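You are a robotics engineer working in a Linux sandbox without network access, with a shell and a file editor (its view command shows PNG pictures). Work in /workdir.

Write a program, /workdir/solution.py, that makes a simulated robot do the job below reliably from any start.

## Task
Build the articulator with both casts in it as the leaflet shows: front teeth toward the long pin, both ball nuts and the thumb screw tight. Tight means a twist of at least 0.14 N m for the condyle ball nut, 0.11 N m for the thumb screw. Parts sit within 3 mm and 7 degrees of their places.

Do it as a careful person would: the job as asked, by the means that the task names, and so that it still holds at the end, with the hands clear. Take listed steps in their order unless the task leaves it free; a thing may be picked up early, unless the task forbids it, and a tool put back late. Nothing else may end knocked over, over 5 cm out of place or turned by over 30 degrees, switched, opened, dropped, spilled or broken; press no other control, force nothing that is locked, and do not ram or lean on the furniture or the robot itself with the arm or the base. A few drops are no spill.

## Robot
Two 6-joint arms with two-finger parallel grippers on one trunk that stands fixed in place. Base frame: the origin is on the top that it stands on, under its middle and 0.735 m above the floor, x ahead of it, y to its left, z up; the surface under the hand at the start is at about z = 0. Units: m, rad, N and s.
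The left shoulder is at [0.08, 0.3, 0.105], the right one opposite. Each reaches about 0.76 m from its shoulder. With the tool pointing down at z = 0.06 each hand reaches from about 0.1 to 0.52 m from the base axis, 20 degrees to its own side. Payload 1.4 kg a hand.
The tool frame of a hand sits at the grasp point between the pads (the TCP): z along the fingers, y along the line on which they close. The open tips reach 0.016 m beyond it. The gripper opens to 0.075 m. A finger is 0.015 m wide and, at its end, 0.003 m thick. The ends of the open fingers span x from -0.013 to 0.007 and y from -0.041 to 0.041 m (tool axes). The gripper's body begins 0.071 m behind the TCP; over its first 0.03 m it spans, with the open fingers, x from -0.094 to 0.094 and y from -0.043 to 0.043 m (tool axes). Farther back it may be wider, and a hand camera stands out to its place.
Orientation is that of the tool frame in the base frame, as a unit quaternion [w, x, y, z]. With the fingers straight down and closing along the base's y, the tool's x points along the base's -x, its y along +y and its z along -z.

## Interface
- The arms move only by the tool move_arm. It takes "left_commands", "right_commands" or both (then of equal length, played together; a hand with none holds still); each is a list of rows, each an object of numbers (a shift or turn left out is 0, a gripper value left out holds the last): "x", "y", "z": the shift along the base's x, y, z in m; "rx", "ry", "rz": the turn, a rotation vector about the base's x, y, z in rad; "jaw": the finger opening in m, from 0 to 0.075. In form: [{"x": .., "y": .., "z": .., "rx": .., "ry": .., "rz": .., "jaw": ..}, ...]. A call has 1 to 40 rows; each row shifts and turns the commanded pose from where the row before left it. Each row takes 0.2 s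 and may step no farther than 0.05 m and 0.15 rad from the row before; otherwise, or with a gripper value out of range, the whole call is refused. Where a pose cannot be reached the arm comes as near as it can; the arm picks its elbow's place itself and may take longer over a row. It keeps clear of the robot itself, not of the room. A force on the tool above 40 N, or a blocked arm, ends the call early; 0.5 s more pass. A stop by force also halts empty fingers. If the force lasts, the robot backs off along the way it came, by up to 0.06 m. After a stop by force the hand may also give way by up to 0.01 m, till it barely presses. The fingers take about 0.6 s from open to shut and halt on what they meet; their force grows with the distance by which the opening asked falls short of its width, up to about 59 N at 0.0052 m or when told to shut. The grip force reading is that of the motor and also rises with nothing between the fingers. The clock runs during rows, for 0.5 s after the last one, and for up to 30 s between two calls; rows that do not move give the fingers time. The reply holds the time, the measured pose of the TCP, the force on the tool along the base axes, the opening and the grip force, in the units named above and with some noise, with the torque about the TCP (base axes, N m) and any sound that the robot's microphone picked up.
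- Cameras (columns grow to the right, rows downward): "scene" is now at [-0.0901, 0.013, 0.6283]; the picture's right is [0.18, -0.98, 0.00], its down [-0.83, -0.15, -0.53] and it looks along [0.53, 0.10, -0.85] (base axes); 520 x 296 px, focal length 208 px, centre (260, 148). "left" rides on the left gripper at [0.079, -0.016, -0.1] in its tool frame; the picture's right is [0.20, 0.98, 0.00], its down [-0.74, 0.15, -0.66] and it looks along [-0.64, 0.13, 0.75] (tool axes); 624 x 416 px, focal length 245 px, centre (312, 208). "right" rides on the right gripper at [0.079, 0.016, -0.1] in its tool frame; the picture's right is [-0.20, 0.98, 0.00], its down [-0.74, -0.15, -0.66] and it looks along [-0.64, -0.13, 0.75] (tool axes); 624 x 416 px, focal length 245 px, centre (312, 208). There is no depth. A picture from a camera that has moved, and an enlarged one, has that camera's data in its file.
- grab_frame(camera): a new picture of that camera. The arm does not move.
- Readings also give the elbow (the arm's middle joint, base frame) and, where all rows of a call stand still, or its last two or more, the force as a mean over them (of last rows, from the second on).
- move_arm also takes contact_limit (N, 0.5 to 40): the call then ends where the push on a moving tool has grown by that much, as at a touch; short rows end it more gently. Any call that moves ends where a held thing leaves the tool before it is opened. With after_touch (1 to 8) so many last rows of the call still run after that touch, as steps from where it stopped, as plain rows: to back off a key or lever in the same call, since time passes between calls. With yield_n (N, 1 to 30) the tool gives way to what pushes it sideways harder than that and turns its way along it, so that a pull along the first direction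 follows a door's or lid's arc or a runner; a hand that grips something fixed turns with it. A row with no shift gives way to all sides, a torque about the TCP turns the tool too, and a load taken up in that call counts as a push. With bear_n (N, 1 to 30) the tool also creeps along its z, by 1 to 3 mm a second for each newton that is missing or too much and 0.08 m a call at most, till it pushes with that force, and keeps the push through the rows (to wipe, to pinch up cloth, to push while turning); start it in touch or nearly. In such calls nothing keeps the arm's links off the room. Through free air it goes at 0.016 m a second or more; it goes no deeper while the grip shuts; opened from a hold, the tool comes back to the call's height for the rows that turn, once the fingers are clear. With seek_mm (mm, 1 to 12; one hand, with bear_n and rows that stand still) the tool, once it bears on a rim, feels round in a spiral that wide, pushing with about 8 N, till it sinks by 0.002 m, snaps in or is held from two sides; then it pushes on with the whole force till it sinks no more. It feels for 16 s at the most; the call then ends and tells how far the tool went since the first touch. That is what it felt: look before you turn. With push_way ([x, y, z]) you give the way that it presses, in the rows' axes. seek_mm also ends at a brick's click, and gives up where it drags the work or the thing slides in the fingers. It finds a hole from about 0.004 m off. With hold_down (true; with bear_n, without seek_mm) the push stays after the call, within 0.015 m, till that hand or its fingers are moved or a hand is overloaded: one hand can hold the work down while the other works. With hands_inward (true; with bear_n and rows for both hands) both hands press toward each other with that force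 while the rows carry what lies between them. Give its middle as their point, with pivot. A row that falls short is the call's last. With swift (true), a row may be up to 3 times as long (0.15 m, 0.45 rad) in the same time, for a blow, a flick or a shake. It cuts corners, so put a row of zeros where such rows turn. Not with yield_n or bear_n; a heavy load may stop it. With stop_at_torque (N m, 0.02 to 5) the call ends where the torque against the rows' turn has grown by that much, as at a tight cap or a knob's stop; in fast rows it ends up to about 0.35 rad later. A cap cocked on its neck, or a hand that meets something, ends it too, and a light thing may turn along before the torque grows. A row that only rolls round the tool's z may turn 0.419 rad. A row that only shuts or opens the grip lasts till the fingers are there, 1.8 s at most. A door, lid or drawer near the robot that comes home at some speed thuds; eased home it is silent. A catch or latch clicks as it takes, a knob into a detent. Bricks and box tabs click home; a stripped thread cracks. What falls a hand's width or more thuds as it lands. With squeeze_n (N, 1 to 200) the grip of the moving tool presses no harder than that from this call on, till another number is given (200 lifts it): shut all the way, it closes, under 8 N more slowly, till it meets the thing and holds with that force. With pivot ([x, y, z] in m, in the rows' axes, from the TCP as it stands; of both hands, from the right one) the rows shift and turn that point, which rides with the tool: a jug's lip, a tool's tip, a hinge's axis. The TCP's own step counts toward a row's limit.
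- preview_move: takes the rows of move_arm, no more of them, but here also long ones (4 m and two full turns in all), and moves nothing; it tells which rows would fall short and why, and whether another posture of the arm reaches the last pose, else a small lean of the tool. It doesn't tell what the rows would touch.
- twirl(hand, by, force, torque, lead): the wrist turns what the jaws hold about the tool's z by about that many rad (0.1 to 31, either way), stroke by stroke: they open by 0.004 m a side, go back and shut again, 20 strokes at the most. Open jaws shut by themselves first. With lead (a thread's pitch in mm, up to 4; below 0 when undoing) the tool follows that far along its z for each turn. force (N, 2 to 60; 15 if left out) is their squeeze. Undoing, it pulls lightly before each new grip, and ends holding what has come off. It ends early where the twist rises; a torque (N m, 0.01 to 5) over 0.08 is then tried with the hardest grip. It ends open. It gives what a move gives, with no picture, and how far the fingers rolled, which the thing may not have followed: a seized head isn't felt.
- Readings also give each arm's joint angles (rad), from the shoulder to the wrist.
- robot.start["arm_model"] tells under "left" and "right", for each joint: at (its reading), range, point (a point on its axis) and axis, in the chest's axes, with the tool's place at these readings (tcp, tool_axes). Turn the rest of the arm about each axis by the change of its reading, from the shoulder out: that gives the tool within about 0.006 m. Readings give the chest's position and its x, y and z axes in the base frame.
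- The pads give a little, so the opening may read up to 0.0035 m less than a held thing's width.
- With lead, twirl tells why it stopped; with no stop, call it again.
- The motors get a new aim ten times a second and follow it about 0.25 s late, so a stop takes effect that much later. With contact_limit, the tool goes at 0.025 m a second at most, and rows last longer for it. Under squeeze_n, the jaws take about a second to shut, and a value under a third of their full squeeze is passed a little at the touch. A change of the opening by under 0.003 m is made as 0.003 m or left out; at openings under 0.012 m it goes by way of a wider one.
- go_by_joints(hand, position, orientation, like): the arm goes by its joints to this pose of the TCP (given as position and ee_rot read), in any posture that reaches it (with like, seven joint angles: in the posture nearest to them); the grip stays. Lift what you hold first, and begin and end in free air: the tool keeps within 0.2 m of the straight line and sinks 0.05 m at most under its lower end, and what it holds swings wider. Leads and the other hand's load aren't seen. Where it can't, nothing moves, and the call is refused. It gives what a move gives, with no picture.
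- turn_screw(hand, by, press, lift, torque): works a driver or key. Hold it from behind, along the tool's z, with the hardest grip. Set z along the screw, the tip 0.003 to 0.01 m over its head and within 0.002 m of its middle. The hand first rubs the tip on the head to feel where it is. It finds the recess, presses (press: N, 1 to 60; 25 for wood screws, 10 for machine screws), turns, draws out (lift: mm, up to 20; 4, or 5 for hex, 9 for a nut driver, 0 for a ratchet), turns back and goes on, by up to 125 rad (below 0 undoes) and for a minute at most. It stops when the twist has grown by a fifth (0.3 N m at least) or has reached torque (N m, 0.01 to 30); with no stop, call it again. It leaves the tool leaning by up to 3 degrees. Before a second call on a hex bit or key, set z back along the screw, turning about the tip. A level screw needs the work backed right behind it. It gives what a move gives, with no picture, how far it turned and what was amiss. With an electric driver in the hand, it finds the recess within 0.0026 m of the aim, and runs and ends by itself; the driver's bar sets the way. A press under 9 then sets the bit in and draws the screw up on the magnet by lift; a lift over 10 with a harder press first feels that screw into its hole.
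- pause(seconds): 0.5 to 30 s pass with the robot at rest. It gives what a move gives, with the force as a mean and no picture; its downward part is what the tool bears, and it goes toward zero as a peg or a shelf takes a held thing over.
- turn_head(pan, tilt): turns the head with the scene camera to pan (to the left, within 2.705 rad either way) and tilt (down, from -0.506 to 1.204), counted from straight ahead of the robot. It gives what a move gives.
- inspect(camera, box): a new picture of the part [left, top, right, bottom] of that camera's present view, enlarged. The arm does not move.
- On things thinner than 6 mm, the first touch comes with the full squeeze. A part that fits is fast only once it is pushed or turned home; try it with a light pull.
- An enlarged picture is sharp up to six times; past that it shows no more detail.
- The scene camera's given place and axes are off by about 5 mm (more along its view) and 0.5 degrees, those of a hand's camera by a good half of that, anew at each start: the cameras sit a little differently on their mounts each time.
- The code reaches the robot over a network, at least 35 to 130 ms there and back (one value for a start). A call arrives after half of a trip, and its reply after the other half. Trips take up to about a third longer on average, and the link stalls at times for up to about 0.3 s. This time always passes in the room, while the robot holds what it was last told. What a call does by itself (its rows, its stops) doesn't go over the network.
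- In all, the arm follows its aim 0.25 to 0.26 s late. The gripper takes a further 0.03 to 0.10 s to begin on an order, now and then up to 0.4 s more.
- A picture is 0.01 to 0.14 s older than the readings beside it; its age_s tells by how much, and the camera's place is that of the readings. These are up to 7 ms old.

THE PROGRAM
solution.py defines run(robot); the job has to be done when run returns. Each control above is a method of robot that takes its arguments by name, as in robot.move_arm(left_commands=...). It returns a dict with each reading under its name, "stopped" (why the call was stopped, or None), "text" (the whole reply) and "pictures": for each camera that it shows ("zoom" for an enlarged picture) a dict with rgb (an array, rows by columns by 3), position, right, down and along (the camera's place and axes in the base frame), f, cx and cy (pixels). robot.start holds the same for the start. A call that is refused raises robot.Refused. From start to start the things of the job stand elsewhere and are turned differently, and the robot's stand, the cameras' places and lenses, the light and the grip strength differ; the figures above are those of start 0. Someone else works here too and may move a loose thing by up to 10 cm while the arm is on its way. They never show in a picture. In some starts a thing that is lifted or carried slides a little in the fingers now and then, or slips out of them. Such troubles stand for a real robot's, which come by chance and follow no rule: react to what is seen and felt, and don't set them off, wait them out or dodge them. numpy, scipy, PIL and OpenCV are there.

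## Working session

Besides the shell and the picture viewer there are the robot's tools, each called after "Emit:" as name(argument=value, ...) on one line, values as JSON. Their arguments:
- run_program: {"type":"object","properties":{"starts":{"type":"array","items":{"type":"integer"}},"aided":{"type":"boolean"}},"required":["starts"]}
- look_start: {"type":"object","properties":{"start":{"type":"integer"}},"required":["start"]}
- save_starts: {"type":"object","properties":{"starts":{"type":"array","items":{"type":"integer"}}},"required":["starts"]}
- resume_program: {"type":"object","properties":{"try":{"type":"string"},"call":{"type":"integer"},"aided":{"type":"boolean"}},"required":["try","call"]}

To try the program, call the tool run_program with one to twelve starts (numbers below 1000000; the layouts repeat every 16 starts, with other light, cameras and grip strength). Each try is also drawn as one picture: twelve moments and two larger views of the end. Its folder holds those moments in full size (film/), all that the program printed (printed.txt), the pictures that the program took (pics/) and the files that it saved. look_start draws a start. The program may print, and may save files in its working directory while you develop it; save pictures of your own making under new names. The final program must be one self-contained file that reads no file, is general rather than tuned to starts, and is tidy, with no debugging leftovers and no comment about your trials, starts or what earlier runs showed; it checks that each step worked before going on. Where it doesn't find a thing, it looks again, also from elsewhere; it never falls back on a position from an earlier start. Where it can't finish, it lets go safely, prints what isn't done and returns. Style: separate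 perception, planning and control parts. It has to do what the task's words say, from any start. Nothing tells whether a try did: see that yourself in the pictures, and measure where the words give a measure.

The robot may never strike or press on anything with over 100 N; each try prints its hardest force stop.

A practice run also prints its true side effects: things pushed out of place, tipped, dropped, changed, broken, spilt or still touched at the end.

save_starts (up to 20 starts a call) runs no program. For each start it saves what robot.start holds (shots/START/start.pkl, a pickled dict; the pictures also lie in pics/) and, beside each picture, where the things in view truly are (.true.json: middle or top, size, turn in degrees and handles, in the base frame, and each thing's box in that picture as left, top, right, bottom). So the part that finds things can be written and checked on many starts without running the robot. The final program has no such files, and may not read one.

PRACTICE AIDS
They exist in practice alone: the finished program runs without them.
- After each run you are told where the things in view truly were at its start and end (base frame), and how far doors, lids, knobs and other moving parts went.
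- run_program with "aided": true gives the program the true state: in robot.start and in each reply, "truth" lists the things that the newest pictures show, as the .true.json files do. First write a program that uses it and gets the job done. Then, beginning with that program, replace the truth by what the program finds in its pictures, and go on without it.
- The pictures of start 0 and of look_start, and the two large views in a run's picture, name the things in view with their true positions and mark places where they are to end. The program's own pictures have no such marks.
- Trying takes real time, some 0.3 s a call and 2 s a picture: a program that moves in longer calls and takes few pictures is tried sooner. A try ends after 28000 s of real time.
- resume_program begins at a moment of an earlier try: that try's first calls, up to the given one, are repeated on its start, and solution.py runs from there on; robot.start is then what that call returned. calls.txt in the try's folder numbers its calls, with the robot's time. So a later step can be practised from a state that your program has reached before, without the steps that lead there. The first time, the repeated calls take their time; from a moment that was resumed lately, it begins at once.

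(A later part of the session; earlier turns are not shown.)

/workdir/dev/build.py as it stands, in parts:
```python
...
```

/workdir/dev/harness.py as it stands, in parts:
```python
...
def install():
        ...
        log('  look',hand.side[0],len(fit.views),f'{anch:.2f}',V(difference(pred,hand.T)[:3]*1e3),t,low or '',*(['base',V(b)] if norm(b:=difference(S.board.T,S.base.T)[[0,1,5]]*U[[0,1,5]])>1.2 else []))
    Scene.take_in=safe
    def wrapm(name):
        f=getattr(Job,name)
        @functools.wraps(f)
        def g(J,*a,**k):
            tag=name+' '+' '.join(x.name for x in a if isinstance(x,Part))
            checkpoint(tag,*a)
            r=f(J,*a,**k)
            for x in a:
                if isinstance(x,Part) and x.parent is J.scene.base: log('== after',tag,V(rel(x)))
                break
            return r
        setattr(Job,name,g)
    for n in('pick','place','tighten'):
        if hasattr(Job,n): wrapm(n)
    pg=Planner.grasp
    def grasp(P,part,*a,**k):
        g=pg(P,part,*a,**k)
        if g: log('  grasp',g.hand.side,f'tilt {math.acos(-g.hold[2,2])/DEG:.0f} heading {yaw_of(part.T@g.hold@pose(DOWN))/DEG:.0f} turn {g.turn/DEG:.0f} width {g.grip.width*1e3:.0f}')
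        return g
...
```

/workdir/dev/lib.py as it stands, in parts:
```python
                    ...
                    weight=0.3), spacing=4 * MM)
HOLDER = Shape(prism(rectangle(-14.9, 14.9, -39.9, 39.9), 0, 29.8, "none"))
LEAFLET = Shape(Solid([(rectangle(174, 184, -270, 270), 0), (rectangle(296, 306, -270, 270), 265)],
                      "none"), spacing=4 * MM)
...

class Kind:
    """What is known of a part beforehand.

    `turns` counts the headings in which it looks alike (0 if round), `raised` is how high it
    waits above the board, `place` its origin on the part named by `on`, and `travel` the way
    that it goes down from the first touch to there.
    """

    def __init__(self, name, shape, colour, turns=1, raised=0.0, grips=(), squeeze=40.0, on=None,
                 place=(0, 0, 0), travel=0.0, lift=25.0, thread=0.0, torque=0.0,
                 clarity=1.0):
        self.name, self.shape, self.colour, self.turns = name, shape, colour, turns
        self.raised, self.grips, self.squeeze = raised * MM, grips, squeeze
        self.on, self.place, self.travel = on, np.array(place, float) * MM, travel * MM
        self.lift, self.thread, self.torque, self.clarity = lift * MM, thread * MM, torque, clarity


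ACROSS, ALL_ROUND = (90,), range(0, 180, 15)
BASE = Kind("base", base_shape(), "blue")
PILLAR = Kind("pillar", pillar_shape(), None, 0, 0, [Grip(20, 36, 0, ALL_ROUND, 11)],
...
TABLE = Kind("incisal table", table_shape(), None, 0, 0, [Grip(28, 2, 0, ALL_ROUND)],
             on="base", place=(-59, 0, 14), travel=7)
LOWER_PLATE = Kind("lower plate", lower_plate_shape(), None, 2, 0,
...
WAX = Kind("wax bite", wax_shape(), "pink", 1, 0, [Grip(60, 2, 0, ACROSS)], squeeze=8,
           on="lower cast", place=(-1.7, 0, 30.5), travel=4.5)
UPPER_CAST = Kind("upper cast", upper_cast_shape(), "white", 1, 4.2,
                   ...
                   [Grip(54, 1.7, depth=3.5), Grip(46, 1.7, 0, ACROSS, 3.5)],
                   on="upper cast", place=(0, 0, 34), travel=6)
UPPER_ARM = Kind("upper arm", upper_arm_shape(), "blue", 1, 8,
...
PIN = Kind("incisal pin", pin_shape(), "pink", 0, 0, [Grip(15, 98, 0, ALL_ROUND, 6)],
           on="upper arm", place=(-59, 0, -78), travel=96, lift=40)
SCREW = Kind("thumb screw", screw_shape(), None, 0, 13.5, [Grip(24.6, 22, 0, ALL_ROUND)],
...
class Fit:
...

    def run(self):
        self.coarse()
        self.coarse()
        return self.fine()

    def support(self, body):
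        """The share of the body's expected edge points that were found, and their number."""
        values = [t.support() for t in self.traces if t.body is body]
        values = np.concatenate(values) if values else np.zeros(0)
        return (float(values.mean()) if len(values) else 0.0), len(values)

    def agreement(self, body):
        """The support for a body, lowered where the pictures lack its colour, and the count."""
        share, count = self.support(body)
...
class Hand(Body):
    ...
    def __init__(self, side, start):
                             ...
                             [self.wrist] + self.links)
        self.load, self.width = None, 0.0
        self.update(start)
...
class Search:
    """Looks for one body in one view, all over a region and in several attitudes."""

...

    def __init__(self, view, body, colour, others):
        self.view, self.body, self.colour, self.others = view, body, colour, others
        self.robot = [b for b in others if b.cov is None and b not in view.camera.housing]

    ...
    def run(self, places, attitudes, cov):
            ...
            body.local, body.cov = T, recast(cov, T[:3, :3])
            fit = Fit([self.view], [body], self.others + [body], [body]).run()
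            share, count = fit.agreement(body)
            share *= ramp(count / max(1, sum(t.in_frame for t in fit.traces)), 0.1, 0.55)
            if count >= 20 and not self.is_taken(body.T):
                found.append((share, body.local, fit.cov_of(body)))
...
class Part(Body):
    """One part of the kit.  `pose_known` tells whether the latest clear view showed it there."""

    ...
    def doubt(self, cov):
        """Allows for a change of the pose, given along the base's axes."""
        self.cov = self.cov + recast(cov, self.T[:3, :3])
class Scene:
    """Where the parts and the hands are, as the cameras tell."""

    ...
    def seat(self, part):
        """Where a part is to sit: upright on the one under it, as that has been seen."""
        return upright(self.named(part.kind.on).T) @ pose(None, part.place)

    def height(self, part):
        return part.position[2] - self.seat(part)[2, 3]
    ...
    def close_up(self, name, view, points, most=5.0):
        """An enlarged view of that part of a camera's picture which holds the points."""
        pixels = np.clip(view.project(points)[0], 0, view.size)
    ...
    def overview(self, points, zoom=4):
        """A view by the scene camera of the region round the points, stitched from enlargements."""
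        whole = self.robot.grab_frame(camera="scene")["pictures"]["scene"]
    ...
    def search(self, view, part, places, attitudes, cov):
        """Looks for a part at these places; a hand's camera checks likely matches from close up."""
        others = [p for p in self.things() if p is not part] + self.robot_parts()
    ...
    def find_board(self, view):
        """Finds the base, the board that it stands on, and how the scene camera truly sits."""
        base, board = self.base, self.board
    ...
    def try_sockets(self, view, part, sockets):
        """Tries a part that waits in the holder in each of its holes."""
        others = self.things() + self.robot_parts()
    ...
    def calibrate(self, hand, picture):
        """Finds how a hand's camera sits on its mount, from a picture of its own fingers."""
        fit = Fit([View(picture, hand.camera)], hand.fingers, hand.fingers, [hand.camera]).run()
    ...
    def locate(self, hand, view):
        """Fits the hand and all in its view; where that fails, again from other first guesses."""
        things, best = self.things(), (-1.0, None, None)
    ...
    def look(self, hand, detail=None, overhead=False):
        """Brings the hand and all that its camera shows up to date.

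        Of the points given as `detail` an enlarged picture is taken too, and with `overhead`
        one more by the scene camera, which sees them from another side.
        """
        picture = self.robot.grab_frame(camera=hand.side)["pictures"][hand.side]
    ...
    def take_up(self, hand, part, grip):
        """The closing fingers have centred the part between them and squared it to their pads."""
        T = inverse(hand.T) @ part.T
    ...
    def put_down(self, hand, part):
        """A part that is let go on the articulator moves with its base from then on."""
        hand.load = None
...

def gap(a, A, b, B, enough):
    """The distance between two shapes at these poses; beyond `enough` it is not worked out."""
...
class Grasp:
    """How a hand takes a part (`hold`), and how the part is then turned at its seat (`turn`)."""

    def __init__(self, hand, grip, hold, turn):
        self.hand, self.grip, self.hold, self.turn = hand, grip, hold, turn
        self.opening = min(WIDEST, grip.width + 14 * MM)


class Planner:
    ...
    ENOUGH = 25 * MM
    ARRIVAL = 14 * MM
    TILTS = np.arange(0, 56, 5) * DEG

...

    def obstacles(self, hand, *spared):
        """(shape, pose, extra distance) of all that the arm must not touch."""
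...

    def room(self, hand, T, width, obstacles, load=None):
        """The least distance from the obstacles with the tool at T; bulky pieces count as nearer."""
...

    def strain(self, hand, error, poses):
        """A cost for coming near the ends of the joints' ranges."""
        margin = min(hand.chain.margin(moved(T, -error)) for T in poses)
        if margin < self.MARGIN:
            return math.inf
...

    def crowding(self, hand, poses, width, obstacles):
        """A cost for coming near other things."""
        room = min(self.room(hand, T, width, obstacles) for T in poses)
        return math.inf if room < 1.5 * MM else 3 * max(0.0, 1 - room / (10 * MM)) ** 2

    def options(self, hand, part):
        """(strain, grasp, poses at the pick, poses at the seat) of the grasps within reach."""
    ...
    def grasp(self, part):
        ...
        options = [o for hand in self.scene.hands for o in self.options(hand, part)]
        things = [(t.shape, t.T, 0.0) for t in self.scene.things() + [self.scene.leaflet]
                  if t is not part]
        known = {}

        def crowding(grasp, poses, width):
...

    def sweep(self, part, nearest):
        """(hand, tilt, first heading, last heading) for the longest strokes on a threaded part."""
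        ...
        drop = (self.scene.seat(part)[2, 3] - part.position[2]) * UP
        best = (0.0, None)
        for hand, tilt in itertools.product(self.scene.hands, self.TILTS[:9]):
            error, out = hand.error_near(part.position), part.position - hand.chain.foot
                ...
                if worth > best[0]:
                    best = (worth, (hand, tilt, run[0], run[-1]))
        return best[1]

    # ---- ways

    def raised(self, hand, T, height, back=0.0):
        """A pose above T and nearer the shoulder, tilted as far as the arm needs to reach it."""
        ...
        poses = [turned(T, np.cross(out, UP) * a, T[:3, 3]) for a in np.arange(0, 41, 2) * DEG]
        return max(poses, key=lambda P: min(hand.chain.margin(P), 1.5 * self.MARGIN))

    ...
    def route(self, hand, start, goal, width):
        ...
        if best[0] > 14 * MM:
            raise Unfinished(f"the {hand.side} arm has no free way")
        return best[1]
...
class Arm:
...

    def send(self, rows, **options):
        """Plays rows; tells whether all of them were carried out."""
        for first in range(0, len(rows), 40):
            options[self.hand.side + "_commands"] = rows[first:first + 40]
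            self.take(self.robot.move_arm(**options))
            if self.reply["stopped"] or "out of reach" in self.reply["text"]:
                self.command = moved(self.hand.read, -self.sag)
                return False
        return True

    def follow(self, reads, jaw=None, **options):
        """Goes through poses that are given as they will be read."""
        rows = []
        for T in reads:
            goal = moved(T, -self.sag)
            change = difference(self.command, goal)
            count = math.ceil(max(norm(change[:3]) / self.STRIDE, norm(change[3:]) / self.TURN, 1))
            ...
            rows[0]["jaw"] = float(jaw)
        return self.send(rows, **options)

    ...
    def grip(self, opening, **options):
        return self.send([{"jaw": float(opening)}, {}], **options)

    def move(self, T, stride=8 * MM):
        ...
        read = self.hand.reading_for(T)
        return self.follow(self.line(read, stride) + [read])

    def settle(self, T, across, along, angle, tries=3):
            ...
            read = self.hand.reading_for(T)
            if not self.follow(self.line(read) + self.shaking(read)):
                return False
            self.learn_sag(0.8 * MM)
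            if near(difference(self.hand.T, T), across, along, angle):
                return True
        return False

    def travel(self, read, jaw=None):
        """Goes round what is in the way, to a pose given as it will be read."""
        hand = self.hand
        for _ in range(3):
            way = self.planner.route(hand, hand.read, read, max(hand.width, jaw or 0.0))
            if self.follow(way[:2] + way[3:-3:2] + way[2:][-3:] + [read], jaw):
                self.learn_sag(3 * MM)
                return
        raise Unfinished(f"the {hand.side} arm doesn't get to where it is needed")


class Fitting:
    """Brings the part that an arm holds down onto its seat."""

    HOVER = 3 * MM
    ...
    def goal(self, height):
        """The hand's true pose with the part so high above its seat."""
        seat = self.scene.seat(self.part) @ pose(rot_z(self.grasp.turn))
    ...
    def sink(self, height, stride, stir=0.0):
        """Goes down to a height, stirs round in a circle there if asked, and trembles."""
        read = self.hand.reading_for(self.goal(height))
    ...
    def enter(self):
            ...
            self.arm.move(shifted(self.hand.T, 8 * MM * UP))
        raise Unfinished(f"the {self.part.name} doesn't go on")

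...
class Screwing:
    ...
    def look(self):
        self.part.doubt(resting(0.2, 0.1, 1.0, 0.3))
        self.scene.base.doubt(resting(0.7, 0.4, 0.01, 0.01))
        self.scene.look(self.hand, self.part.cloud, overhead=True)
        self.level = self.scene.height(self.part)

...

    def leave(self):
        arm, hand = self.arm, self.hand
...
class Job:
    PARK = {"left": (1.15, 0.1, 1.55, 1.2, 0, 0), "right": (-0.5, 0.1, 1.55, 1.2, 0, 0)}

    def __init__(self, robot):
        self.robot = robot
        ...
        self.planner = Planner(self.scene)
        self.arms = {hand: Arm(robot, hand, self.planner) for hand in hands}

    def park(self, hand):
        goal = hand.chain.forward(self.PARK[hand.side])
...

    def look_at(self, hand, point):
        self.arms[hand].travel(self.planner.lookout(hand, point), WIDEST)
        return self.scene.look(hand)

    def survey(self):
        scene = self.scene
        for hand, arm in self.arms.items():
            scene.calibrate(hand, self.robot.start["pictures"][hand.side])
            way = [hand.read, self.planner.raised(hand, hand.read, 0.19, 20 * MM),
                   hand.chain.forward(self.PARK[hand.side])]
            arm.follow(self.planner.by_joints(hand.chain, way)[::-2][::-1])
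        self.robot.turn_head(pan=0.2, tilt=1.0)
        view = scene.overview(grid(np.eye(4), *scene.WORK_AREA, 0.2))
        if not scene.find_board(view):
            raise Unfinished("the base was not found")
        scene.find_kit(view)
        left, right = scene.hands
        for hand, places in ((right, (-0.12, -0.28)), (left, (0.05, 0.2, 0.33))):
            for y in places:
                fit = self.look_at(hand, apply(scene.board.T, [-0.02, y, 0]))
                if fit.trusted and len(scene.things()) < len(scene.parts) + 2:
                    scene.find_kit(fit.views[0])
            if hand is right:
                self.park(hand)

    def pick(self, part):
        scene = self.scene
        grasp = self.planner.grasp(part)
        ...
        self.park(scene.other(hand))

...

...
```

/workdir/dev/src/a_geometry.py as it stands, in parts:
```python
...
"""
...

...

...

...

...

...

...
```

```bash
cd /workdir/dev; export OMP_NUM_THREADS=1 OPENBLAS_NUM_THREADS=1; python3 - <<'EOF'
from ed import *
cut('src/a_geometry.py','    def margin(self, T):','    def jacobian','''    def margin(self, T):
        """How far, in rad, the joints stay from their limits and the elbow from straight.

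        Each centimetre between the hand and the upper arm counts as 0.1 rad.
        """
        q = self.joints(T)
        balls = self.HAND_BALLS * [1, np.sign(self.foot[1]), 1, 1]
        centres = apply(inverse(self.frames(q)[1]) @ T, balls[:, :3])
        centres[:, 2] -= np.clip(centres[:, 2], 0.013, self.UPPER_ARM)
        room = (np.linalg.norm(centres, axis=1) - balls[:, 3]).min()
        return min((q - self.LOWEST).min(), (self.HIGHEST - q).min(), q[2] - 0.55, 10 * room)

''')
sub('src/a_geometry.py','''-0.1663])
''','''-0.1663])
    HAND_BALLS = np.array([[0.082, -0.018, -0.129, 0.066], [-0.029, -0.005, -0.071, 0.12]])
''')
EOF
python3 build.py; (python3 t_plan.py 0 1 2 3 4 5 6 7 > /tmp/a.txt &  python3 t_plan.py 8 9 10 11 12 13 14 15 > /tmp/b.txt; wait); cat /tmp/a.txt /tmp/b.txt | awk '{print $1,$2,$7,$8,$11,$13,$14,$15,$16}'; grep -c NONE /tmp/a.txt /tmp/b.txt
```

```text
0 pilar:l25w20/2/17,11 inble:r5w28/10/12,3 loate:l0w46/-53/25,2 upast:l5w60/-54/23,8 uparm:l45w52/2/9,4 inpin:r35w15/10/25,3 threw:l30w25/2/6,6 7s
1 pilar:l25w20/2/17,11 inble:r10w28/10/12,3 loate:l0w46/-53/25,2 upast:l5w60/-55/23,8 uparm:l45w52/1/9,4 inpin:r35w15/-4/25,3 threw:l30w25/1/6,6 7s
2 pilar:l30w20/1/18,11 inble:r5w28/8/12,3 loate:l0w46/-54/25,2 upast:l10w60/-57/25,8 uparm:r30w28/-57/6,9 inpin:r35w15/-21/25,4 threw:r25w25/-29/6,6 6s
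3 pilar:l15w20/-5/19,11 inble:l10w28/-9/11,3 loate:l0w46/-43/25,2 upast:l0w60/-43/14,9 uparm:l35w52/12/17,4 inpin:r40w15/-12/25,4 threw:l25w25/11/6,6 7s
4 pilar:l15w20/6/14,11 inble:l5w28/-12/11,3 loate:l0w46/-46/25,2 upast:l0w60/-46/14,9 uparm:l30w52/8/17,4 inpin:l40w15/1/25,4 threw:l20w25/7/6,6 7s
5 pilar:l20w20/5/17,11 inble:r10w28/11/12,3 loate:l0w46/-49/25,2 upast:l0w60/-49/14,9 uparm:l35w52/5/17,4 inpin:r40w15/-17/25,4 threw:l25w25/5/6,6 7s
6 pilar:l20w20/-6/16,11 inble:r10w28/18/12,3 loate:l0w46/-44/25,2 upast:l0w60/-43/14,9 uparm:l40w52/11/16,4 inpin:r40w15/-10/25,4 threw:l30w25/11/6,6 7s
7 pilar:l30w20/4/22,11 inble:r0w28/23/11,3 loate:l0w46/-52/25,2 upast:l10w60/-54/25,8 uparm:r25w28/-54/13,9 inpin:r35w15/-19/25,4 threw:r20w25/-12/5,5 6s
8 pilar:l20w20/5/17,11 inble:r10w28/10/12,3 loate:l0w46/-49/25,2 upast:l0w60/-49/14,9 uparm:l40w52/5/16,4 inpin:l45w15/-4/25,4 threw:l30w25/5/6,6 7s
9 pilar:l20w20/1/17,11 inble:r5w28/3/17,3 loate:l0w46/-54/25,2 upast:l5w60/-56/23,8 uparm:l40w52/0/16,4 inpin:l45w15/-10/25,4 threw:l30w25/0/6,6 6s
10 pilar:l15w20/-6/19,11 inble:l5w28/-8/11,3 loate:l0w46/-43/25,2 upast:r40w60/37/2,6 uparm:l30w52/12/17,4 inpin:l40w15/6/25,4 threw:l20w25/11/5,6 7s
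11 pilar:l20w20/6/16,11 inble:l10w28/-15/11,3 loate:l0w46/-48/25,2 upast:l0w60/-47/14,9 uparm:l35w52/7/17,4 inpin:l40w15/-1/25,4 threw:l25w25/6/6,6 7s
12 pilar:l20w20/6/17,11 inble:l15w28/-16/15,3 loate:l0w46/-48/25,2 upast:l0w60/-48/14,9 uparm:l40w52/6/16,4 inpin:r40w15/-12/25,4 threw:l30w25/6/6,6 7s
13 pilar:l20w20/7/16,11 inble:r10w28/17/12,3 loate:l0w46/-46/25,2 upast:l0w60/-46/14,9 uparm:l40w52/8/16,4 inpin:r40w15/-11/25,4 threw:l30w25/8/6,6 7s
14 pilar:l20w20/4/16,11 inble:l10w28/-17/11,3 loate:l0w46/-49/25,2 upast:l0w60/-49/14,9 uparm:l35w52/5/17,4 inpin:l40w15/-3/25,4 threw:l25w25/5/6,6 7s
15 pilar:l25w20/1/17,11 inble:r5w28/4/10,3 loate:l0w46/-55/25,2 upast:l5w60/-56/23,8 uparm:r30w28/-61/6,9 inpin:l50w15/-10/25,4 threw:l35w25/-0/6,6 6s
/tmp/a.txt:0
/tmp/b.txt:0
```

```bash
cd /workdir; cat > dev/tw.py <<'EOF'
"""compact: twist readings while tightening"""
import sys,re
for d in sys.argv[1:]:
    on=False;out=[]
    for l in open(f'/workdir/runs/{d}/log.txt'):
        if 'checkpoint tighten' in l: out.append('\n '+d[4:]+' '+l.split()[0]+l.split('tighten')[1].rstrip()+':');n=0
        if 'squeeze=14' in l: n+=1
        if 'squeeze=200' in l: on=True;out.append(f'[{n}|{l.split()[-1]}N]');n=0
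        elif on:
            m=re.search(r' T (\S+) w \S+ (\d+)',l)
            if m and int(m.group(2))>3: out.append(str(round(float(m.group(1))*100)))
            elif m: on=False
    print(' '.join(out).strip('\n'))
EOF
python3 dev/tw.py 017_start19 017_start23; grep -h -i -E "thud|click|crack|stopped|OUT" runs/017_start19/log.txt runs/017_start29/log.txt | cut -c1-250 | head
```

```text
 start19 221 ball nut: [16|52N] 3 3 3 5 2 3 4 2 1 5 1 1 [0|51N] 12 6 7 4 5 7 7 3 5 5 3 10 [0|52N] 13 27 33 0 
 start19 402 ball nut: [17|52N] -1 1 1 -2 3 4 2 1 0 -1 3 1 [0|52N] 2 6 14 21 24 33 25 
 start19 950 thumb screw: [17|52N] 5 8 2 7 5 5 4 2 -1 4 1 7 [0|52N] 5 7 7 12 23 27 9
 start23 240 ball nut: [17|57N] 7 8 8 5 7 7 10 -1 5 5 5 7 [0|57N] 21 33 -2 
 start23 408 ball nut: [16|58N] 4 4 0 4 7 6 5 4 2 6 3 6 [0|57N] 0 7 8 5 5 3 9 9 4 5 3 9 [0|57N] 8 20 27 37 0
411 606s    m l=6 [.5 .1 -3.0 -.4 -.8 .1] F [4 -2 2] T 0.01 w 30.6 0  left OUT: row 5 (row 5: joint 4 at its end (1 is at the shoulder); short by 0.005 m and 0.0 rad)
```

```bash
cd /workdir/dev; export OMP_NUM_THREADS=1 OPENBLAS_NUM_THREADS=1; python3 - <<'EOF'
from ed import *
# geometry
sub('src/a_geometry.py','''def between(''','''def carried(cov, T):
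    """The covariance of a twist of a frame, as that of the twist of its child at T."""
    back = inverse(T)
    A = np.kron(np.eye(2), back[:3, :3])
    A[:3, 3:] = np.cross(back[:3, 3], back[:3, :3].T).T
    return A @ cov @ A.T


def between(''')
# parts
cut('src/c_parts.py','class Kind:','ACROSS, ALL','''class Kind:
    """What is known of a part beforehand.

    `turns` counts the headings in which it looks alike (0 if round) and `raised` is how high it
    waits above the board.  `place` is its origin on the part named by `on`; it first touches
    `travel` above that, and the last `thread` of that way has to be screwed.  `clarity` is below
    1 where its edges are faint.
    """

    def __init__(self, name, shape, colour, turns=1, raised=0.0, grips=(), squeeze=40.0, on=None,
                 place=(0, 0, 0), travel=0.0, thread=0.0, torque=0.0, clarity=1.0):
        self.name, self.shape, self.colour, self.turns = name, shape, colour, turns
        self.raised, self.grips, self.squeeze = raised * MM, grips, squeeze
        self.on, self.place, self.travel = on, np.array(place, float) * MM, travel * MM
        self.thread, self.torque, self.clarity = thread * MM, torque, clarity


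''')
sub('src/c_parts.py','place=(-59, 0, 14), travel=7','place=(-59, 0, 14.7), travel=7')
sub('src/c_parts.py','place=(0, 0, 34), travel=6','place=(0, 0, 34.3), travel=7')
sub('src/c_parts.py',', lift=40','')
sub('src/c_parts.py','place=(-1.7, 0, 30.5)','place=(-1.7, 0, 30.1)')
# search
sub('src/f_search.py','''            if count >= 20 and not self.is_taken(body.T):''','''            astray = np.linalg.norm((places - apply(body.T, body.shape.middle))[:, :2], axis=1).min()
            if count >= 20 and astray < self.SPACING and not self.is_taken(body.T):''')
sub('src/e_hand.py','self.load, self.width = None, 0.0','self.load, self.load_width, self.width = None, 0.0, 0.0')
EOF
cat > src/g_scene.py <<'EOF'


class Part(Body):
    """One part of the kit.  `pose_known` tells whether the latest clear view showed it there."""

    def __init__(self, kind, side=1):
        super().__init__(kind.name, kind.shape)
        self.kind = kind
        self.place = kind.place * [1, side, 1]
        self.pose_known = self.tight = False
        self.home = None

    def cloud(self):
        return apply(self.T, self.shape.cloud)

    def doubt(self, cov):
        """Allows for a change of the pose, given along the base's axes."""
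        self.cov = self.cov + recast(cov, self.T[:3, :3])

    def loosen(self, shift, turn):
        """Allows for a slide by so many mm and degrees: between the pads, or on what bears it."""
        if isinstance(self.parent, Hand):
            slide = spread(shift * np.array([1, 0.2, 1]), turn * np.array([0.2, 1, 0.2]))
            self.cov = self.cov + carried(slide, self.local)
        elif self.kind is BASE:
            self.doubt(resting(shift, turn, 0.01, 0.01))
        else:
            self.doubt(resting(shift, turn, 0.4 * shift, 0.4 * turn))


class Scene:
    """Where the parts and the hands are, as the cameras tell."""

    FOUND, CONFIRMED, MISSED = 0.78, 0.62, 0.42
    WORK_AREA = ((0.1, 0.6), (-0.42, 0.68))
    BOARD_AREA = ((-0.125, 0.155), (-0.385, 0.385))
    WIDER_AREA = ((-0.215, 0.155), (-0.475, 0.475))

    def __init__(self, robot, hands):
        self.robot, self.hands = robot, hands
        self.board = Body("board", BOARD)
        self.leaflet = Body("leaflet", LEAFLET, parent=self.board)
        self.holder = Part(HOLDER)
        self.base = Part(BASE)
        self.parts = [Part(kind, side) for kind, side in (
            (PILLAR, -1), (PILLAR, 1), (BAR, 1), (NUT, -1), (NUT, 1), (TABLE, 1), (LOWER_PLATE, 1),
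            (LOWER_CAST, 1), (WAX, 1), (UPPER_CAST, 1), (UPPER_PLATE, 1), (UPPER_ARM, 1), (PIN, 1),
            (SCREW, 1))]
        self.head = Camera(np.eye(4), spread(5, 0.5), Body("head"))
        self.whole = None

    def named(self, name):
        return next(p for p in [self.base] + self.parts if p.name == name)

    def things(self):
        return [p for p in [self.base, self.holder] + self.parts
                if p.pose_known and (self.base.pose_known or p.parent is not self.base)]

    def other(self, hand):
        return next(h for h in self.hands if h is not hand)

    def robot_parts(self):
        return [b for hand in self.hands for b in hand.fingers + [hand.wrist] + hand.links]

    def seat(self, part):
        """Where a part is to sit: upright on the one under it, as that has been seen.

        The upper arm has to come over the balls as well, which stand on the base.
        """
        T, base = upright(self.named(part.kind.on).T) @ pose(None, part.place), upright(self.base.T)
        if part.kind is UPPER_ARM:
            return pose(base[:3, :3], np.r_[(T + base)[:2, 3] / 2, T[2, 3]])
        return T

    def height(self, part):
        return part.position[2] - self.seat(part)[2, 3]

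    def is_seated(self, part):
        """Whether the part was last seen in its place; one that isn't tight yet, on its thread."""
        if not part.pose_known or part.parent is not self.base:
            return False
        miss = difference(self.seat(part), part.T)
        top = 2.2 * MM + (0.0 if part.tight else part.kind.thread - 0.5 * MM * bool(part.kind.thread))
        return (norm(miss[:2]) < 2.7 * MM and -2.5 * MM < miss[2] < top
                and norm(miss[3:6 if part.kind.turns else 5]) < 5.5 * DEG)

    def close_up(self, name, view, points, most=5.0):
        """An enlarged view of that part of a camera's picture which holds the points."""
        pixels = np.clip(view.project(points)[0], 0, view.size)
        zoom = np.clip((view.size / (np.ptp(pixels, axis=0) + 16)).min(), 1.5, most)
        half = view.size / zoom / 2
        middle = np.clip((pixels.min(0) + pixels.max(0)) / 2, half, view.size - half)
        box = np.r_[middle - half, middle + half].round().astype(int).tolist()
        return View(self.robot.inspect(camera=name, box=box)["pictures"]["zoom"], view.camera)

    # ---- finding things

    def overview(self, points, zoom=4):
        """A view by the scene camera of the region round the points, stitched from enlargements."""
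        whole = self.robot.grab_frame(camera="scene")["pictures"]["scene"]
        self.head.parent.local = camera_pose(whole)
        self.whole = View(whole, self.head)
        size = self.whole.size
        pixels = np.clip(self.whole.project(points)[0], 0, size)
        tile = size // zoom
        count = np.maximum(1, np.ceil(np.ptp(pixels, axis=0) / tile).astype(int))
        middle = (pixels.min(0) + pixels.max(0)) / 2
        corner = np.clip(middle - count * tile / 2, 0, size - count * tile).astype(int)
        boxes = [np.r_[corner + tile * [i, j], corner + tile * [i + 1, j + 1]].tolist()
                 for i in range(count[0]) for j in range(count[1])]
        tiles = [self.robot.inspect(camera="scene", box=box)["pictures"]["zoom"] for box in boxes]
        return View(stitched(whole, tiles), self.head)

    def search(self, view, part, places, attitudes, cov):
        """Looks for a part at these places; a hand's camera checks likely matches from close up."""
        others = [p for p in self.things() if p is not part] + self.robot_parts()
        riders = [p for p in self.parts if p.parent is part]
        found = Search(view, part, part.kind.colour, others, riders).run(places, attitudes, cov)
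        before, checked = (part.local, part.cov), []
        for share, part.local, part.cov in found[:3]:
            if view.camera is not self.head and share > self.MISSED:
                if any(norm(part.position - p) < 3 * MM for p in checked):
                    continue
                checked.append(part.position)
                close = self.close_up(view.camera.parent.side, view, part.cloud(), 3.5)
                part.doubt(resting(1, 2))
                fit = Fit([close], [part], others + riders + [part], [part]).run()
                share = fit.agreement(part)[0]
            if share >= self.FOUND * part.kind.clarity:
                part.doubt(resting(1, 0.5))
                part.pose_known = True
                return True
        part.local, part.cov = before
        return False

    def find_board(self, view):
        """Finds the base, the board that it stands on, and how the scene camera truly sits."""
        base, board = self.base, self.board
        places = grid(np.eye(4), *self.WORK_AREA, Search.SPACING)
        for first, last in ((-21, 22), (25, 339)):
            attitudes = [pose(rot_z(a * DEG), BOARD_TOP * UP) for a in range(first, last, 7)]
            if self.search(view, base, places, attitudes, resting(4, 4, 5, 0.5)):
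                break
        else:
            return False
        base.local = pose(rot_z(yaw_of(base.T)), np.r_[base.position[:2], BOARD_TOP])
        base.cov = resting(5, 2, 0.05, 0.01)
        Fit([view], [base], [base], [base, self.head]).run()
        board.local, board.cov = base.local.copy(), resting(8, 2, 0.05, 0.01)
        fit = Fit([view], [base, board], [base] + self.robot_parts(), [base, board, self.head]).run()
        self.head.cov = spread(0.7, 0.08)
        base.cov, board.cov = resting(0.5, 0.2), resting(0.3, 0.05, 0.05, 0.01)
        return fit.support(board)[0] > 0.5

    def find_kit(self, view):
        """Looks all over the board for the missing parts, as they are laid out for the work."""
        places = grid(self.board.T, *self.BOARD_AREA, Search.SPACING)
        standing = [p for p in self.parts if p.kind not in (PIN, SCREW)]
        for part in sorted([self.holder] + standing, key=lambda p: p.kind.colour is None):
            if not part.pose_known:
                attitude = pose(rot_z(yaw_of(self.board.T)), (BOARD_TOP + part.kind.raised) * UP)
                self.search(view, part, places, [attitude], resting(3, 4))
        if self.holder.pose_known:
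            sockets = apply(self.holder.T, [[0, 25 * MM, 0], [0, -25 * MM, 0]])
            for part in self.parts:
                if part not in standing and not part.pose_known:
                    self.try_sockets(view, part, sockets)

    def try_sockets(self, view, part, sockets):
        """Tries a part that waits in the holder in each of its holes."""
        others = self.things() + self.robot_parts()
        before, tries = (part.local, part.cov), []
        for socket in sockets:
            part.local = pose(self.board.T[:3, :3], socket + part.kind.raised * UP)
            part.cov = resting(1.5, 0.1, 0.4, 1.5)
            fit = Fit([view], [part], others + [part], [part]).run()
            share, count = fit.agreement(part)
            tries.append((share * (count >= 20), part.local, fit.cov_of(part)))
        share, local, cov = max(tries, key=lambda t: t[0])
        part.pose_known = share >= self.CONFIRMED
        part.local, part.cov = (local, cov + resting(1, 0.1, 0.2, 0.7)) if part.pose_known else before

    def find_stray(self, view, part, about):
        """Looks round a point for a part that was moved or has fallen, however it is turned."""
        places = grid(self.board.T, *self.WIDER_AREA, Search.SPACING)
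        places = places[np.linalg.norm((places - about)[:, :2], axis=1) < 0.15]
        span = 2 * math.pi / part.kind.turns if part.kind.turns else 1e-3
        headings = yaw_of(self.board.T) + np.arange(0, span, min(15 * DEG, 11 * MM / part.shape.radius))
        level = (BOARD_TOP + part.kind.raised / 2) * UP
        cov = resting(4, 6, *((0.05, 0.01) if part is self.base else (3, 2)))
        return self.search(view, part, places, [pose(rot_z(a), level) for a in headings], cov)

    # ---- keeping track

    def calibrate(self, hand, picture):
        """Finds how a hand's camera sits on its mount, from a picture of its own fingers."""
        fit = Fit([View(picture, hand.camera)], hand.fingers, hand.fingers, [hand.camera]).run()
        if min(fit.support(f)[0] for f in hand.fingers) < self.CONFIRMED:
            fit.undo()

    def anchoring(self, fit, hand):
        """How well the standing things agree with the pictures, if need be without one of them."""
        share, count = np.array([fit.support(t) for t in self.things() + [self.board]
                                 if t is not hand.load]).T
        count[-1] *= 0.3
        without = (share @ count - share * count) / (count.sum() - count + 60)
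        return max(share @ count / (count.sum() + 25), without.max())

    def locate(self, hand, view):
        """Fits the hand and all in its view; where that fails, again from other first guesses."""
        things, best = self.things(), (-1.0, None, None)
        values, ways = np.linalg.eigh(hand.cov[3:, 3:])
        guesses = [np.zeros(3)] + [side * 1.3 * math.sqrt(v) * w for v, w in zip(values, ways.T)
                                   for side in (1, -1) if v > (0.7 * DEG) ** 2]
        for guess in guesses:
            fit = Fit([view], things + [self.board], things + self.robot_parts(),
                      [hand, self.board, self.head] + things)
            hand.local = hand.local @ pose(rot(guess))
            score = self.anchoring(fit.run(), hand)
            best = max(best, (score, fit, [b.local for b in fit.free]), key=lambda b: b[0])
            fit.undo()
            if score > 0.68:
                break
        _, fit, poses = best
        for body, local in zip(fit.free, poses):
            body.local = local
        return fit

    def catch_up(self, view, part, to_beat):
        """Follows a part that has slid, tipped or been nudged farther than was allowed for."""
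        local, cov = part.local, part.cov
        best = (to_beat, local, cov)
        part.loosen(6, 10)
        held = isinstance(part.parent, Hand)
        axes = [[0, 1, 0]] if held else [UP] if part is self.base else np.eye(3)
        about = np.zeros(3) if held else apply(local, part.shape.middle)
        angles = (8, -8, 18, -18, 32, -32) if held else (10, -10)
        for turn in [np.zeros(3)] + [np.multiply(axis, a * DEG) for a in angles for axis in axes]:
            part.local = turned(local, turn, about)
            fit = Fit([view], [part], self.things() + self.robot_parts(), [part, view.camera.parent])
            share, count = fit.run().support(part)
            if share > best[0] and count >= 30:
                best = (share, part.local, 4 * fit.cov_of(part) + cov)
            fit.undo()
            if best[0] > 0.88:
                break
        _, part.local, part.cov = best

    def look(self, hand, part=None, detail=None, overhead=False):
        """Brings the hand and all that its camera shows up to date.

        Of the part, or of the points that `detail` gives, an enlarged picture is taken too, and
        with `overhead` one more by the scene camera, which sees them from another side.
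        """
        picture = self.robot.grab_frame(camera=hand.side)["pictures"][hand.side]
        hand.set_reading(camera_pose(picture) @ inverse(hand.stated_mount))
        view = View(picture, hand.camera)
        fit = self.locate(hand, view)
        for thing in (t for t in (self.base, part) if t in self.things()):
            share, count = fit.support(thing)
            if count >= 30 and share < self.FOUND * thing.kind.clarity:
                fit.undo()
                self.catch_up(view, thing, max(share + 0.08, self.CONFIRMED))
                fit = self.locate(hand, view)
        if part is not None:
            points = (detail or part.cloud)()
            fit.views.append(self.close_up(hand.side, view, points, 4.0))
            if overhead:
                fit.views.append(self.close_up("scene", self.whole, points, 6.0))
            fit.fine()
        self.take_in(fit, hand)
        return fit

    def take_in(self, fit, hand):
        """Keeps what a fit has shown clearly and takes back the rest; notes what is gone."""
        fit.trusted = self.anchoring(fit, hand) > 0.5
        fit.verdicts = {thing: fit.support(thing) for thing in self.things()}
        for body, (before, _) in zip(fit.free, fit.prior):
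            share, count = fit.verdicts.get(body, (1.0, math.inf))
            if not ((fit.trusted or body is hand.load) and share > self.MISSED and count >= 12):
                body.local = before
                if fit.trusted and count >= 25 and body.parent is None:
                    body.pose_known = body is self.base and count < 150
            elif body is hand:
                body.cov = fit.cov_of(body)
            elif body in fit.verdicts:
                body.cov = fit.cov_of(body)
                body.doubt(resting(0.15, 0.08, 0.03, 0.02))
        if fit.trusted:
            hand.deviation.learn(hand.read, hand.T, recast(hand.cov, hand.T[:3, :3].T))

    def confirms(self, fit, part):
        return fit.trusted and fit.verdicts.get(part, (0, 0))[0] >= self.CONFIRMED * part.kind.clarity

    def take_up(self, hand, part, grip):
        """The closing fingers have centred the part between them and squared it to their pads."""
        if part.home is None:
            part.home = upright(part.T)
        T = inverse(hand.T) @ part.T
        pinch = apply(T, [grip.x, 0, grip.z + grip.depth])
        ways = [T[:3, :3] @ rot_z(a)[:, 1] for a in grip.headings]
        square = np.cross(max(ways, key=lambda w: w[1]), [0, 1, 0])
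        part.parent, hand.load, hand.load_width = hand, part, hand.width
        part.local = shifted(turned(T, square, pinch), [0, -pinch[1], 0])
        part.cov = carried(spread([0.7, 0.5, 0.7], [0.7, 1.0, 0.7]), part.local)

    def put_down(self, hand, part):
        """A part that is let go on the articulator moves with its base from then on."""
        hand.load = None
        part.attach(self.base)
        if part.kind.turns != 1:
            turn = yaw_of(part.local) - wrap(yaw_of(part.local), math.pi if part.kind.turns else 1e-9)
            part.local = part.local @ pose(rot_z(-turn))
        part.cov = spread(1.0, 1.0)

    def lose(self, part):
        for hand in self.hands:
            if hand.load is part:
                hand.load = None
        part.attach(None)
        part.pose_known = False
EOF
python3 - <<'EOF'
from ed import *
sub('src/c_parts.py','HOLDER = Shape(prism(rectangle(-14.9, 14.9, -39.9, 39.9), 0, 29.8, "none"))\n','')
sub('src/c_parts.py','BASE = Kind(','HOLDER = Kind("holder", Shape(prism(rectangle(-14.9, 14.9, -39.9, 39.9), 0, 29.8, "none")), None, 2)\nBASE = Kind(')
sub('src/f_search.py','''    """Looks for one body in one view, all over a region and in several attitudes."""''','''    """Looks for one body, which may bear riders, all over a region and in several attitudes."""''')
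sub('src/f_search.py','''colour, others):
        self.view, self.body, self.colour, self.others = view, body, colour, others
''','''colour, others, riders):
        self.view, self.body, self.colour = view, body, colour
        self.others, self.riders = others, riders
''')
sub('src/f_search.py','''            fit = Fit([self.view], [body], self.others + [body], [body]).run()''','''            whole = [body] + self.riders
            fit = Fit([self.view], whole, self.others + whole, [body]).run()''')
sub('src/f_search.py','''            share *= ramp(count / max(1, sum(t.in_frame for t in fit.traces)), 0.1, 0.55)''','''            if not self.riders:
                share *= ramp(count / max(1, sum(t.in_frame for t in fit.traces)), 0.1, 0.55)''')
# planner
sub('src/h_plan.py','def gap(a, A','''class Mishap(Exception):
    """A step went wrong in a way that another try may mend."""


class Unfinished(Exception):
    """The job cannot go on."""


def gap(a, A''')
sub('src/h_plan.py','''    """How a hand takes a part (`hold`), and how the part is then turned at its seat (`turn`)."""

    def __init__(self, hand, grip, hold, turn):
        self.hand, self.grip, self.hold, self.turn = hand, grip, hold, turn
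        self.opening = min(WIDEST, grip.width + 14 * MM)
''','''    """How a hand takes a part: `hold` is the pose of the tool in the part's frame."""

    def __init__(self, hand, grip, hold):
        self.hand, self.grip, self.hold = hand, grip, hold
        self.opening = min(WIDEST, grip.width + 14 * MM)

    def likeness(self, other):
        angle = norm(difference(self.hold, other.hold)[3:])
        return (self.hand is other.hand) * max(0.0, 1 - angle / (35 * DEG))
''')
sub('src/h_plan.py','''    ARRIVAL = 14 * MM
''','''    ARRIVAL, LIFT = 14 * MM, 25 * MM
''')
cut('src/h_plan.py','    def obstacles(self','    def room(','''    def standing(self, but):
        """(shape, pose, extra distance) of the things that stand about."""
        return ([(t.shape, t.T, 0.0) for t in self.scene.things() if t is not but]
                + [(LEAFLET, self.scene.leaflet.T, 3 * MM)])

    def obstacles(self, hand):
        other = self.scene.other(hand)
        return self.standing(hand.load) + [(b.shape, b.T, 10 * MM)
                                           for b in other.fingers + [other.wrist] + other.links]

    def headroom(self, points, but=None):
        """How far the points have to rise to be clear above what stands round them."""
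        rise = 0.0
        for thing in self.scene.things():
            if thing is not but:
                cloud = thing.cloud()
                beside = cdist(cloud[:, :2], points[:, :2]) < 16 * MM
                rise = np.max((cloud[:, 2:] - points[:, 2])[beside] + 10 * MM, initial=rise)
        return rise

''')
cut('src/h_plan.py','    def options(self','    def sweep(','''    def seatings(self, part, seat, travel, hold):
        """Each turn that the part may have at a seat, with the tool's poses there and above."""
        kind = part.kind
        for turn in np.arange(kind.turns) * math.pi if kind.turns else kind.grips[0].headings:
            T = seat @ pose(rot_z(turn)) @ hold
            yield turn, [T, shifted(T, (travel + self.ARRIVAL) * UP)]

    def options(self, hand, part):
        """(strain, grasp, poses at the pick, poses at the seat) of the grasps within reach."""
        kind, seat = part.kind, self.scene.seat(part)
        errors = [hand.error_near(T[:3, 3]) for T in (part.T, seat)]
        lift = max(self.LIFT, self.headroom(part.cloud(), part))
        for grip, tilt in itertools.product(kind.grips, self.TILTS):
            off_board = max(0.0, BOARD_TOP + 1.5 * MM - apply(part.T, [grip.x, 0, grip.z])[2])
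            picks = []
            for heading in grip.headings:
                hold = shifted(holding(grip, heading, tilt), min(off_board, grip.depth) * UP)
                poses = [part.T @ hold, shifted(part.T @ hold, lift * UP)]
                picks.append((self.strain(hand, errors[0], poses), hold, poses))
            for pick_cost, hold, pick in sorted(picks, key=lambda p: p[0])[:9]:
                if pick_cost == math.inf:
                    break
                for _, place in self.seatings(part, seat, kind.travel, hold):
                    cost = pick_cost + self.strain(hand, errors[1], place) + grip.cost(tilt)
                    if cost < math.inf:
                        yield cost, Grasp(hand, grip, hold), pick, place

    def grasp(self, part, failed):
        """The best grasp with which a hand can bring the part to its seat, unlike the failed ones."""
        options = [(cost + sum(grasp.likeness(f) for f in failed), grasp, pick, place)
                   for hand in self.scene.hands
                   for cost, grasp, pick, place in self.options(hand, part)]
        things, known = self.standing(part), {}

        def crowding(grasp, poses, width):
            key = (grasp.hand.side, poses[0].round(5).tobytes())
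            if key not in known:
                known[key] = self.crowding(grasp.hand, poses, width, things)
            return known[key]

        best = (math.inf, None)
        for cost, grasp, pick, place in sorted(options, key=lambda o: o[0]):
            if cost >= best[0]:
                break
            cost += crowding(grasp, pick, grasp.opening)
            if cost < best[0]:
                cost += crowding(grasp, place, grasp.grip.width + RELEASE)
            best = min(best, (cost, grasp), key=lambda b: b[0])
        if best[1] is None:
            raise Unfinished(f"no hand can bring the {part.name} to its place")
        return best[1]

    def turn_at(self, hand, seat, travel):
        """The best turn for the hand's load at a seat, as the load lies in the fingers now."""
        error, things = hand.error_near(seat[:3, 3]), self.standing(hand.load)
        costs = []
        for turn, poses in self.seatings(hand.load, seat, travel, inverse(hand.load.local)):
            cost = self.strain(hand, error, poses, 0.0)
            if cost < math.inf:
                cost += self.crowding(hand, poses, hand.width + RELEASE, things, -1.5 * MM)
            costs.append((cost, turn))
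        if min(costs)[0] == math.inf:
            raise Mishap(f"the {hand.load.name} lies badly in the fingers")
        return min(costs)[1]

''')
sub('src/h_plan.py','def strain(self, hand, error, poses):','def strain(self, hand, error, poses, least=MARGIN):')
sub('src/h_plan.py','if margin < self.MARGIN:','if margin < least:')
sub('src/h_plan.py','width, obstacles):\n        """A cost','width, obstacles, least=1.5 * MM):\n        """A cost')
sub('src/h_plan.py','room < 1.5 * MM else','room < least else')
sub('src/h_plan.py','''        things = [(t.shape, t.T, 0.0) for t in self.scene.things() + [self.scene.leaflet]
                  if t is not part]
        drop = (self.scene.seat(part)[2, 3] - part.position[2]) * UP
''','''        things, drop = self.standing(part), -self.scene.height(part) * UP
''')
sub('src/h_plan.py','''run[0], run[-1]))
        return best[1]''','''run[0], run[-1]))
        if best[1] is None:
            raise Unfinished(f"no hand can turn the {part.name}")
        return best[1]''')
sub('src/h_plan.py','height, back=0.0):','height, back=0.0, margin=1.5 * MARGIN):')
sub('src/h_plan.py','margin(P), 1.5 * self.MARGIN))','margin(P), margin))')
sub('src/h_plan.py','raise Unfinished(f"the {hand.side} arm has no','raise Mishap(f"the {hand.side} arm has no')
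sub('src/a_geometry.py','from scipy.spatial.transform','from scipy.spatial.distance import cdist\nfrom scipy.spatial.transform')
sub('src/a_geometry.py','import itertools','import contextlib\nimport itertools')
# arm
cut('src/i_arm.py','    def send(','    def follow(','''    def send(self, rows, **options):
        """Plays rows; it is a mishap if they end early, or if the load is lost."""
        hand, load = self.hand, self.hand.load
        for first in range(0, len(rows), 40):
            options[hand.side + "_commands"] = rows[first:first + 40]
            self.take(self.robot.move_arm(**options))
            ended = self.reply["stopped"] or "out of reach" in self.reply["text"]
            if ended:
                self.command = moved(hand.read, -self.sag)
            if load and hand.width < hand.load_width - 4 * MM:
                self.planner.scene.lose(load)
                raise Mishap(f"the {load.name} slipped out of the fingers")
            if ended:
                raise Mishap(f"the {hand.side} arm stopped short")

''')
sub('src/i_arm.py','        return self.send(rows, **options)','        self.send(rows, **options)')
sub('src/i_arm.py','        return self.send([{"jaw"','        self.send([{"jaw"')
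sub('src/i_arm.py','        return self.follow(self.line(read, stride)','        self.follow(self.line(read, stride)')
cut('src/i_arm.py','            if not self.follow(self.line(read) + self.shaking',None,'''            self.follow(self.line(read) + self.shaking(read))
            self.learn_sag(0.8 * MM)
            if near(difference(self.hand.T, T), across, along, angle):
                break

    def travel(self, read, jaw=None):
        """Goes round what is in the way, to a pose given as it will be read."""
        hand = self.hand
        way = self.planner.route(hand, hand.read, read, max(hand.width, jaw or 0.0))
        self.follow(way[:2] + way[3:-3:2] + way[2:][-3:] + [read], jaw)
        self.learn_sag(3 * MM)

    def withdraw(self, least=0.0):
        """Goes straight up till the fingertips and the load are clear of what is round them."""
        hand = self.hand
        points = [apply(f.T, f.shape.cloud[f.shape.cloud[:, 2] > 0]) for f in hand.fingers]
        points = np.concatenate(points + ([hand.load.cloud()] if hand.load else []))
        rise = max(least, self.planner.headroom(points, hand.load))
        read = self.planner.raised(hand, hand.read, hand.read[2, 3] + rise, margin=0.04)
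        self.follow(self.line(read) + [read])
''')
# screwing
cut('src/i_screw.py','    def leave(self):',None,'''    def run(self):
        self.arrive()
        self.rehearse()
        self.run_down()
        tight = self.tighten()
        self.arm.grip(self.opening)
        self.arm.withdraw()
        self.look()
        if not tight or self.level > 2 * MM:
            raise Mishap(f"the {self.part.name} is not down and tight")
        self.part.tight = True
''')
sub('src/i_screw.py','''        self.scene.base.doubt(resting(0.7, 0.4, 0.01, 0.01))
        self.scene.look(self.hand, self.part.cloud, overhead=True)
''','''        self.scene.base.loosen(0.7, 0.4)
        fit = self.scene.look(self.hand, self.part, overhead=True)
        if not fit.trusted or not self.scene.base.pose_known:
            self.scene.lose(self.scene.base)
            raise Mishap("the articulator is not where it was")
''')
EOF
cat > src/i_fit.py <<'EOF'


class Picking:
    """Takes a part up with a planned grasp, looking on the way."""

    def __init__(self, scene, arm, part, grasp):
        self.scene, self.arm, self.hand, self.part, self.grasp = scene, arm, arm.hand, part, grasp
        self.planned = part.T

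    def goal(self, height=0.0):
        T = self.part.T
        return shifted((upright(T) if lean_of(T) < 3 * DEG else T) @ self.grasp.hold, height * UP)

    def look(self):
        part = self.part
        if not self.scene.confirms(self.scene.look(self.hand, part), part):
            self.scene.lose(part)
        if not part.pose_known or norm(part.position - self.planned[:3, 3]) > 10 * MM:
            raise Mishap(f"the {part.name} is not where it was")

    def run(self):
        arm, hand, part, grip = self.arm, self.hand, self.part, self.grasp.grip
        height = highest(part.shape, part.T) + 22 * MM - lowest(FINGERS[1], self.goal())
        above = arm.planner.raised(hand, hand.reading_for(self.goal()), self.goal(height)[2, 3])
        arm.travel(above, self.grasp.opening)
        self.look()
        arm.move(self.goal(height - 15 * MM))
        for lift in (4, 0, 0):
            arm.settle(self.goal(lift * MM), 1.0, 0.8 + lift, 0.7)
            self.look()
            if near(difference(hand.T, self.goal()), 1.2, 1.0, 1.0):
                break
        arm.grip(0.0, squeeze_n=part.kind.squeeze)
        if not -5 * MM < hand.width - grip.width < 2 * MM:
            arm.grip(self.grasp.opening)
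            raise Mishap(f"the fingers missed the {part.name}")
        self.scene.take_up(hand, part, grip)
        arm.withdraw(Planner.LIFT)
        self.scene.look(hand, part)


class Fitting:
    """Brings the part that an arm holds down onto its seat."""

    HOVER = 3 * MM

    def __init__(self, scene, arm):
        self.scene, self.arm, self.hand, self.part = scene, arm, arm.hand, arm.hand.load
        self.touch, self.rest, self.turn = self.part.kind.travel, self.part.kind.thread, 0.0

    def seat(self):
        return self.scene.seat(self.part)

    def goal(self, height):
        """The hand's true pose with the part so high above its seat."""
        return shifted(self.seat() @ pose(rot_z(self.turn)), height * UP) @ inverse(self.part.local)

    def height(self):
        return self.part.position[2] - self.seat()[2, 3]

    def joint(self):
        cloud = self.part.shape.cloud
        low = apply(self.part.T, cloud[cloud[:, 2] < 40 * MM])
        return np.r_[low, low - 20 * MM * UP]

    def look(self, slide=0.5):
        scene = self.scene
        self.part.loosen(slide, 1.6 * slide)
        scene.base.loosen(0.5, 0.3)
        fit = scene.look(self.hand, self.part, self.joint, overhead=True)
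        if not fit.trusted or not scene.base.pose_known:
            scene.lose(scene.base)
            raise Mishap("the articulator is not where it was")

    def arrive(self):
        self.turn = self.arm.planner.turn_at(self.hand, self.seat(), self.touch)
        self.arm.travel(self.hand.reading_for(self.goal(self.touch + Planner.ARRIVAL)))
        self.look(1.5)

    def align(self, height):
        for k in range(4):
            self.arm.settle(self.goal(height), 0.6, 1.6, 0.6)
            self.look()
            if near(difference(self.hand.T, self.goal(height)), 0.7 + 0.1 * k, 2.2, 0.9):
                break

    def sink(self, height, stride=3 * MM, stir=0.0):
        """Goes down to a height, stirs round in a circle there if asked, and trembles."""
        read = self.hand.reading_for(self.goal(height))
        ring = [shifted(read, stir * rot_z(a)[0]) for a in np.arange(12) * math.pi / 4 if stir]
        self.arm.follow(self.arm.line(read, stride) + ring + self.arm.shaking(read))
        self.look()

    def get_past(self, ledge):
        """Lines the part up above a height at which it may catch, and sinks it below that."""
        for attempt in range(5):
            self.align(ledge + self.HOVER)
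            for stir in (0.0, 2 * MM)[:attempt + 1]:
                self.sink(ledge - 5 * MM, stir=stir)
                if self.height() < ledge - 2 * MM:
                    return
            self.arm.move(shifted(self.hand.T, 6 * MM * UP))
        raise Mishap(f"the {self.part.name} doesn't go on")

    def lower(self):
        self.get_past(self.touch)
        while (before := self.height()) > self.rest + 16 * MM:
            aim = max(self.rest + 6 * MM, before - 22 * MM)
            self.sink(aim, 5 * MM)
            if self.height() > aim + 7 * MM:
                self.get_past(self.height())
        for deeper, stir in ((2 * MM, 0.0), (5 * MM, 1.5 * MM)):
            if self.height() > self.rest + 0.7 * MM + stir:
                self.sink(self.rest - deeper, stir=stir)
        if self.height() > self.rest + 3.5 * MM:
            self.get_past(self.height())
            self.sink(self.rest - 2 * MM)

    def release(self):
        scene, arm, hand, part = self.scene, self.arm, self.hand, self.part
        arm.follow([between(arm.aim, hand.read, 0.7)])
        scene.put_down(hand, part)
        arm.grip(min(WIDEST, hand.width + 1.5 * MM + RELEASE))
        arm.withdraw()
        if not scene.confirms(scene.look(hand, part, overhead=True), part):
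            scene.lose(part)

    def run(self):
        self.arrive()
        self.lower()
        self.release()
        if not self.scene.is_seated(self.part):
            raise Mishap(f"the {self.part.name} doesn't sit right")


class PuttingBack(Fitting):
    """Returns the part that an arm holds to where it first was taken from."""

    def seat(self):
        return self.part.home

    def run(self):
        part = self.part
        self.touch = self.arm.planner.headroom(apply(part.home, part.shape.cloud), part) - 10 * MM
        self.touch, self.rest = max(self.touch, 4 * MM), 0.0
        self.arrive()
        self.lower()
        self.release()
        part.attach(None)
EOF
python3 - <<'EOF'
from ed import *
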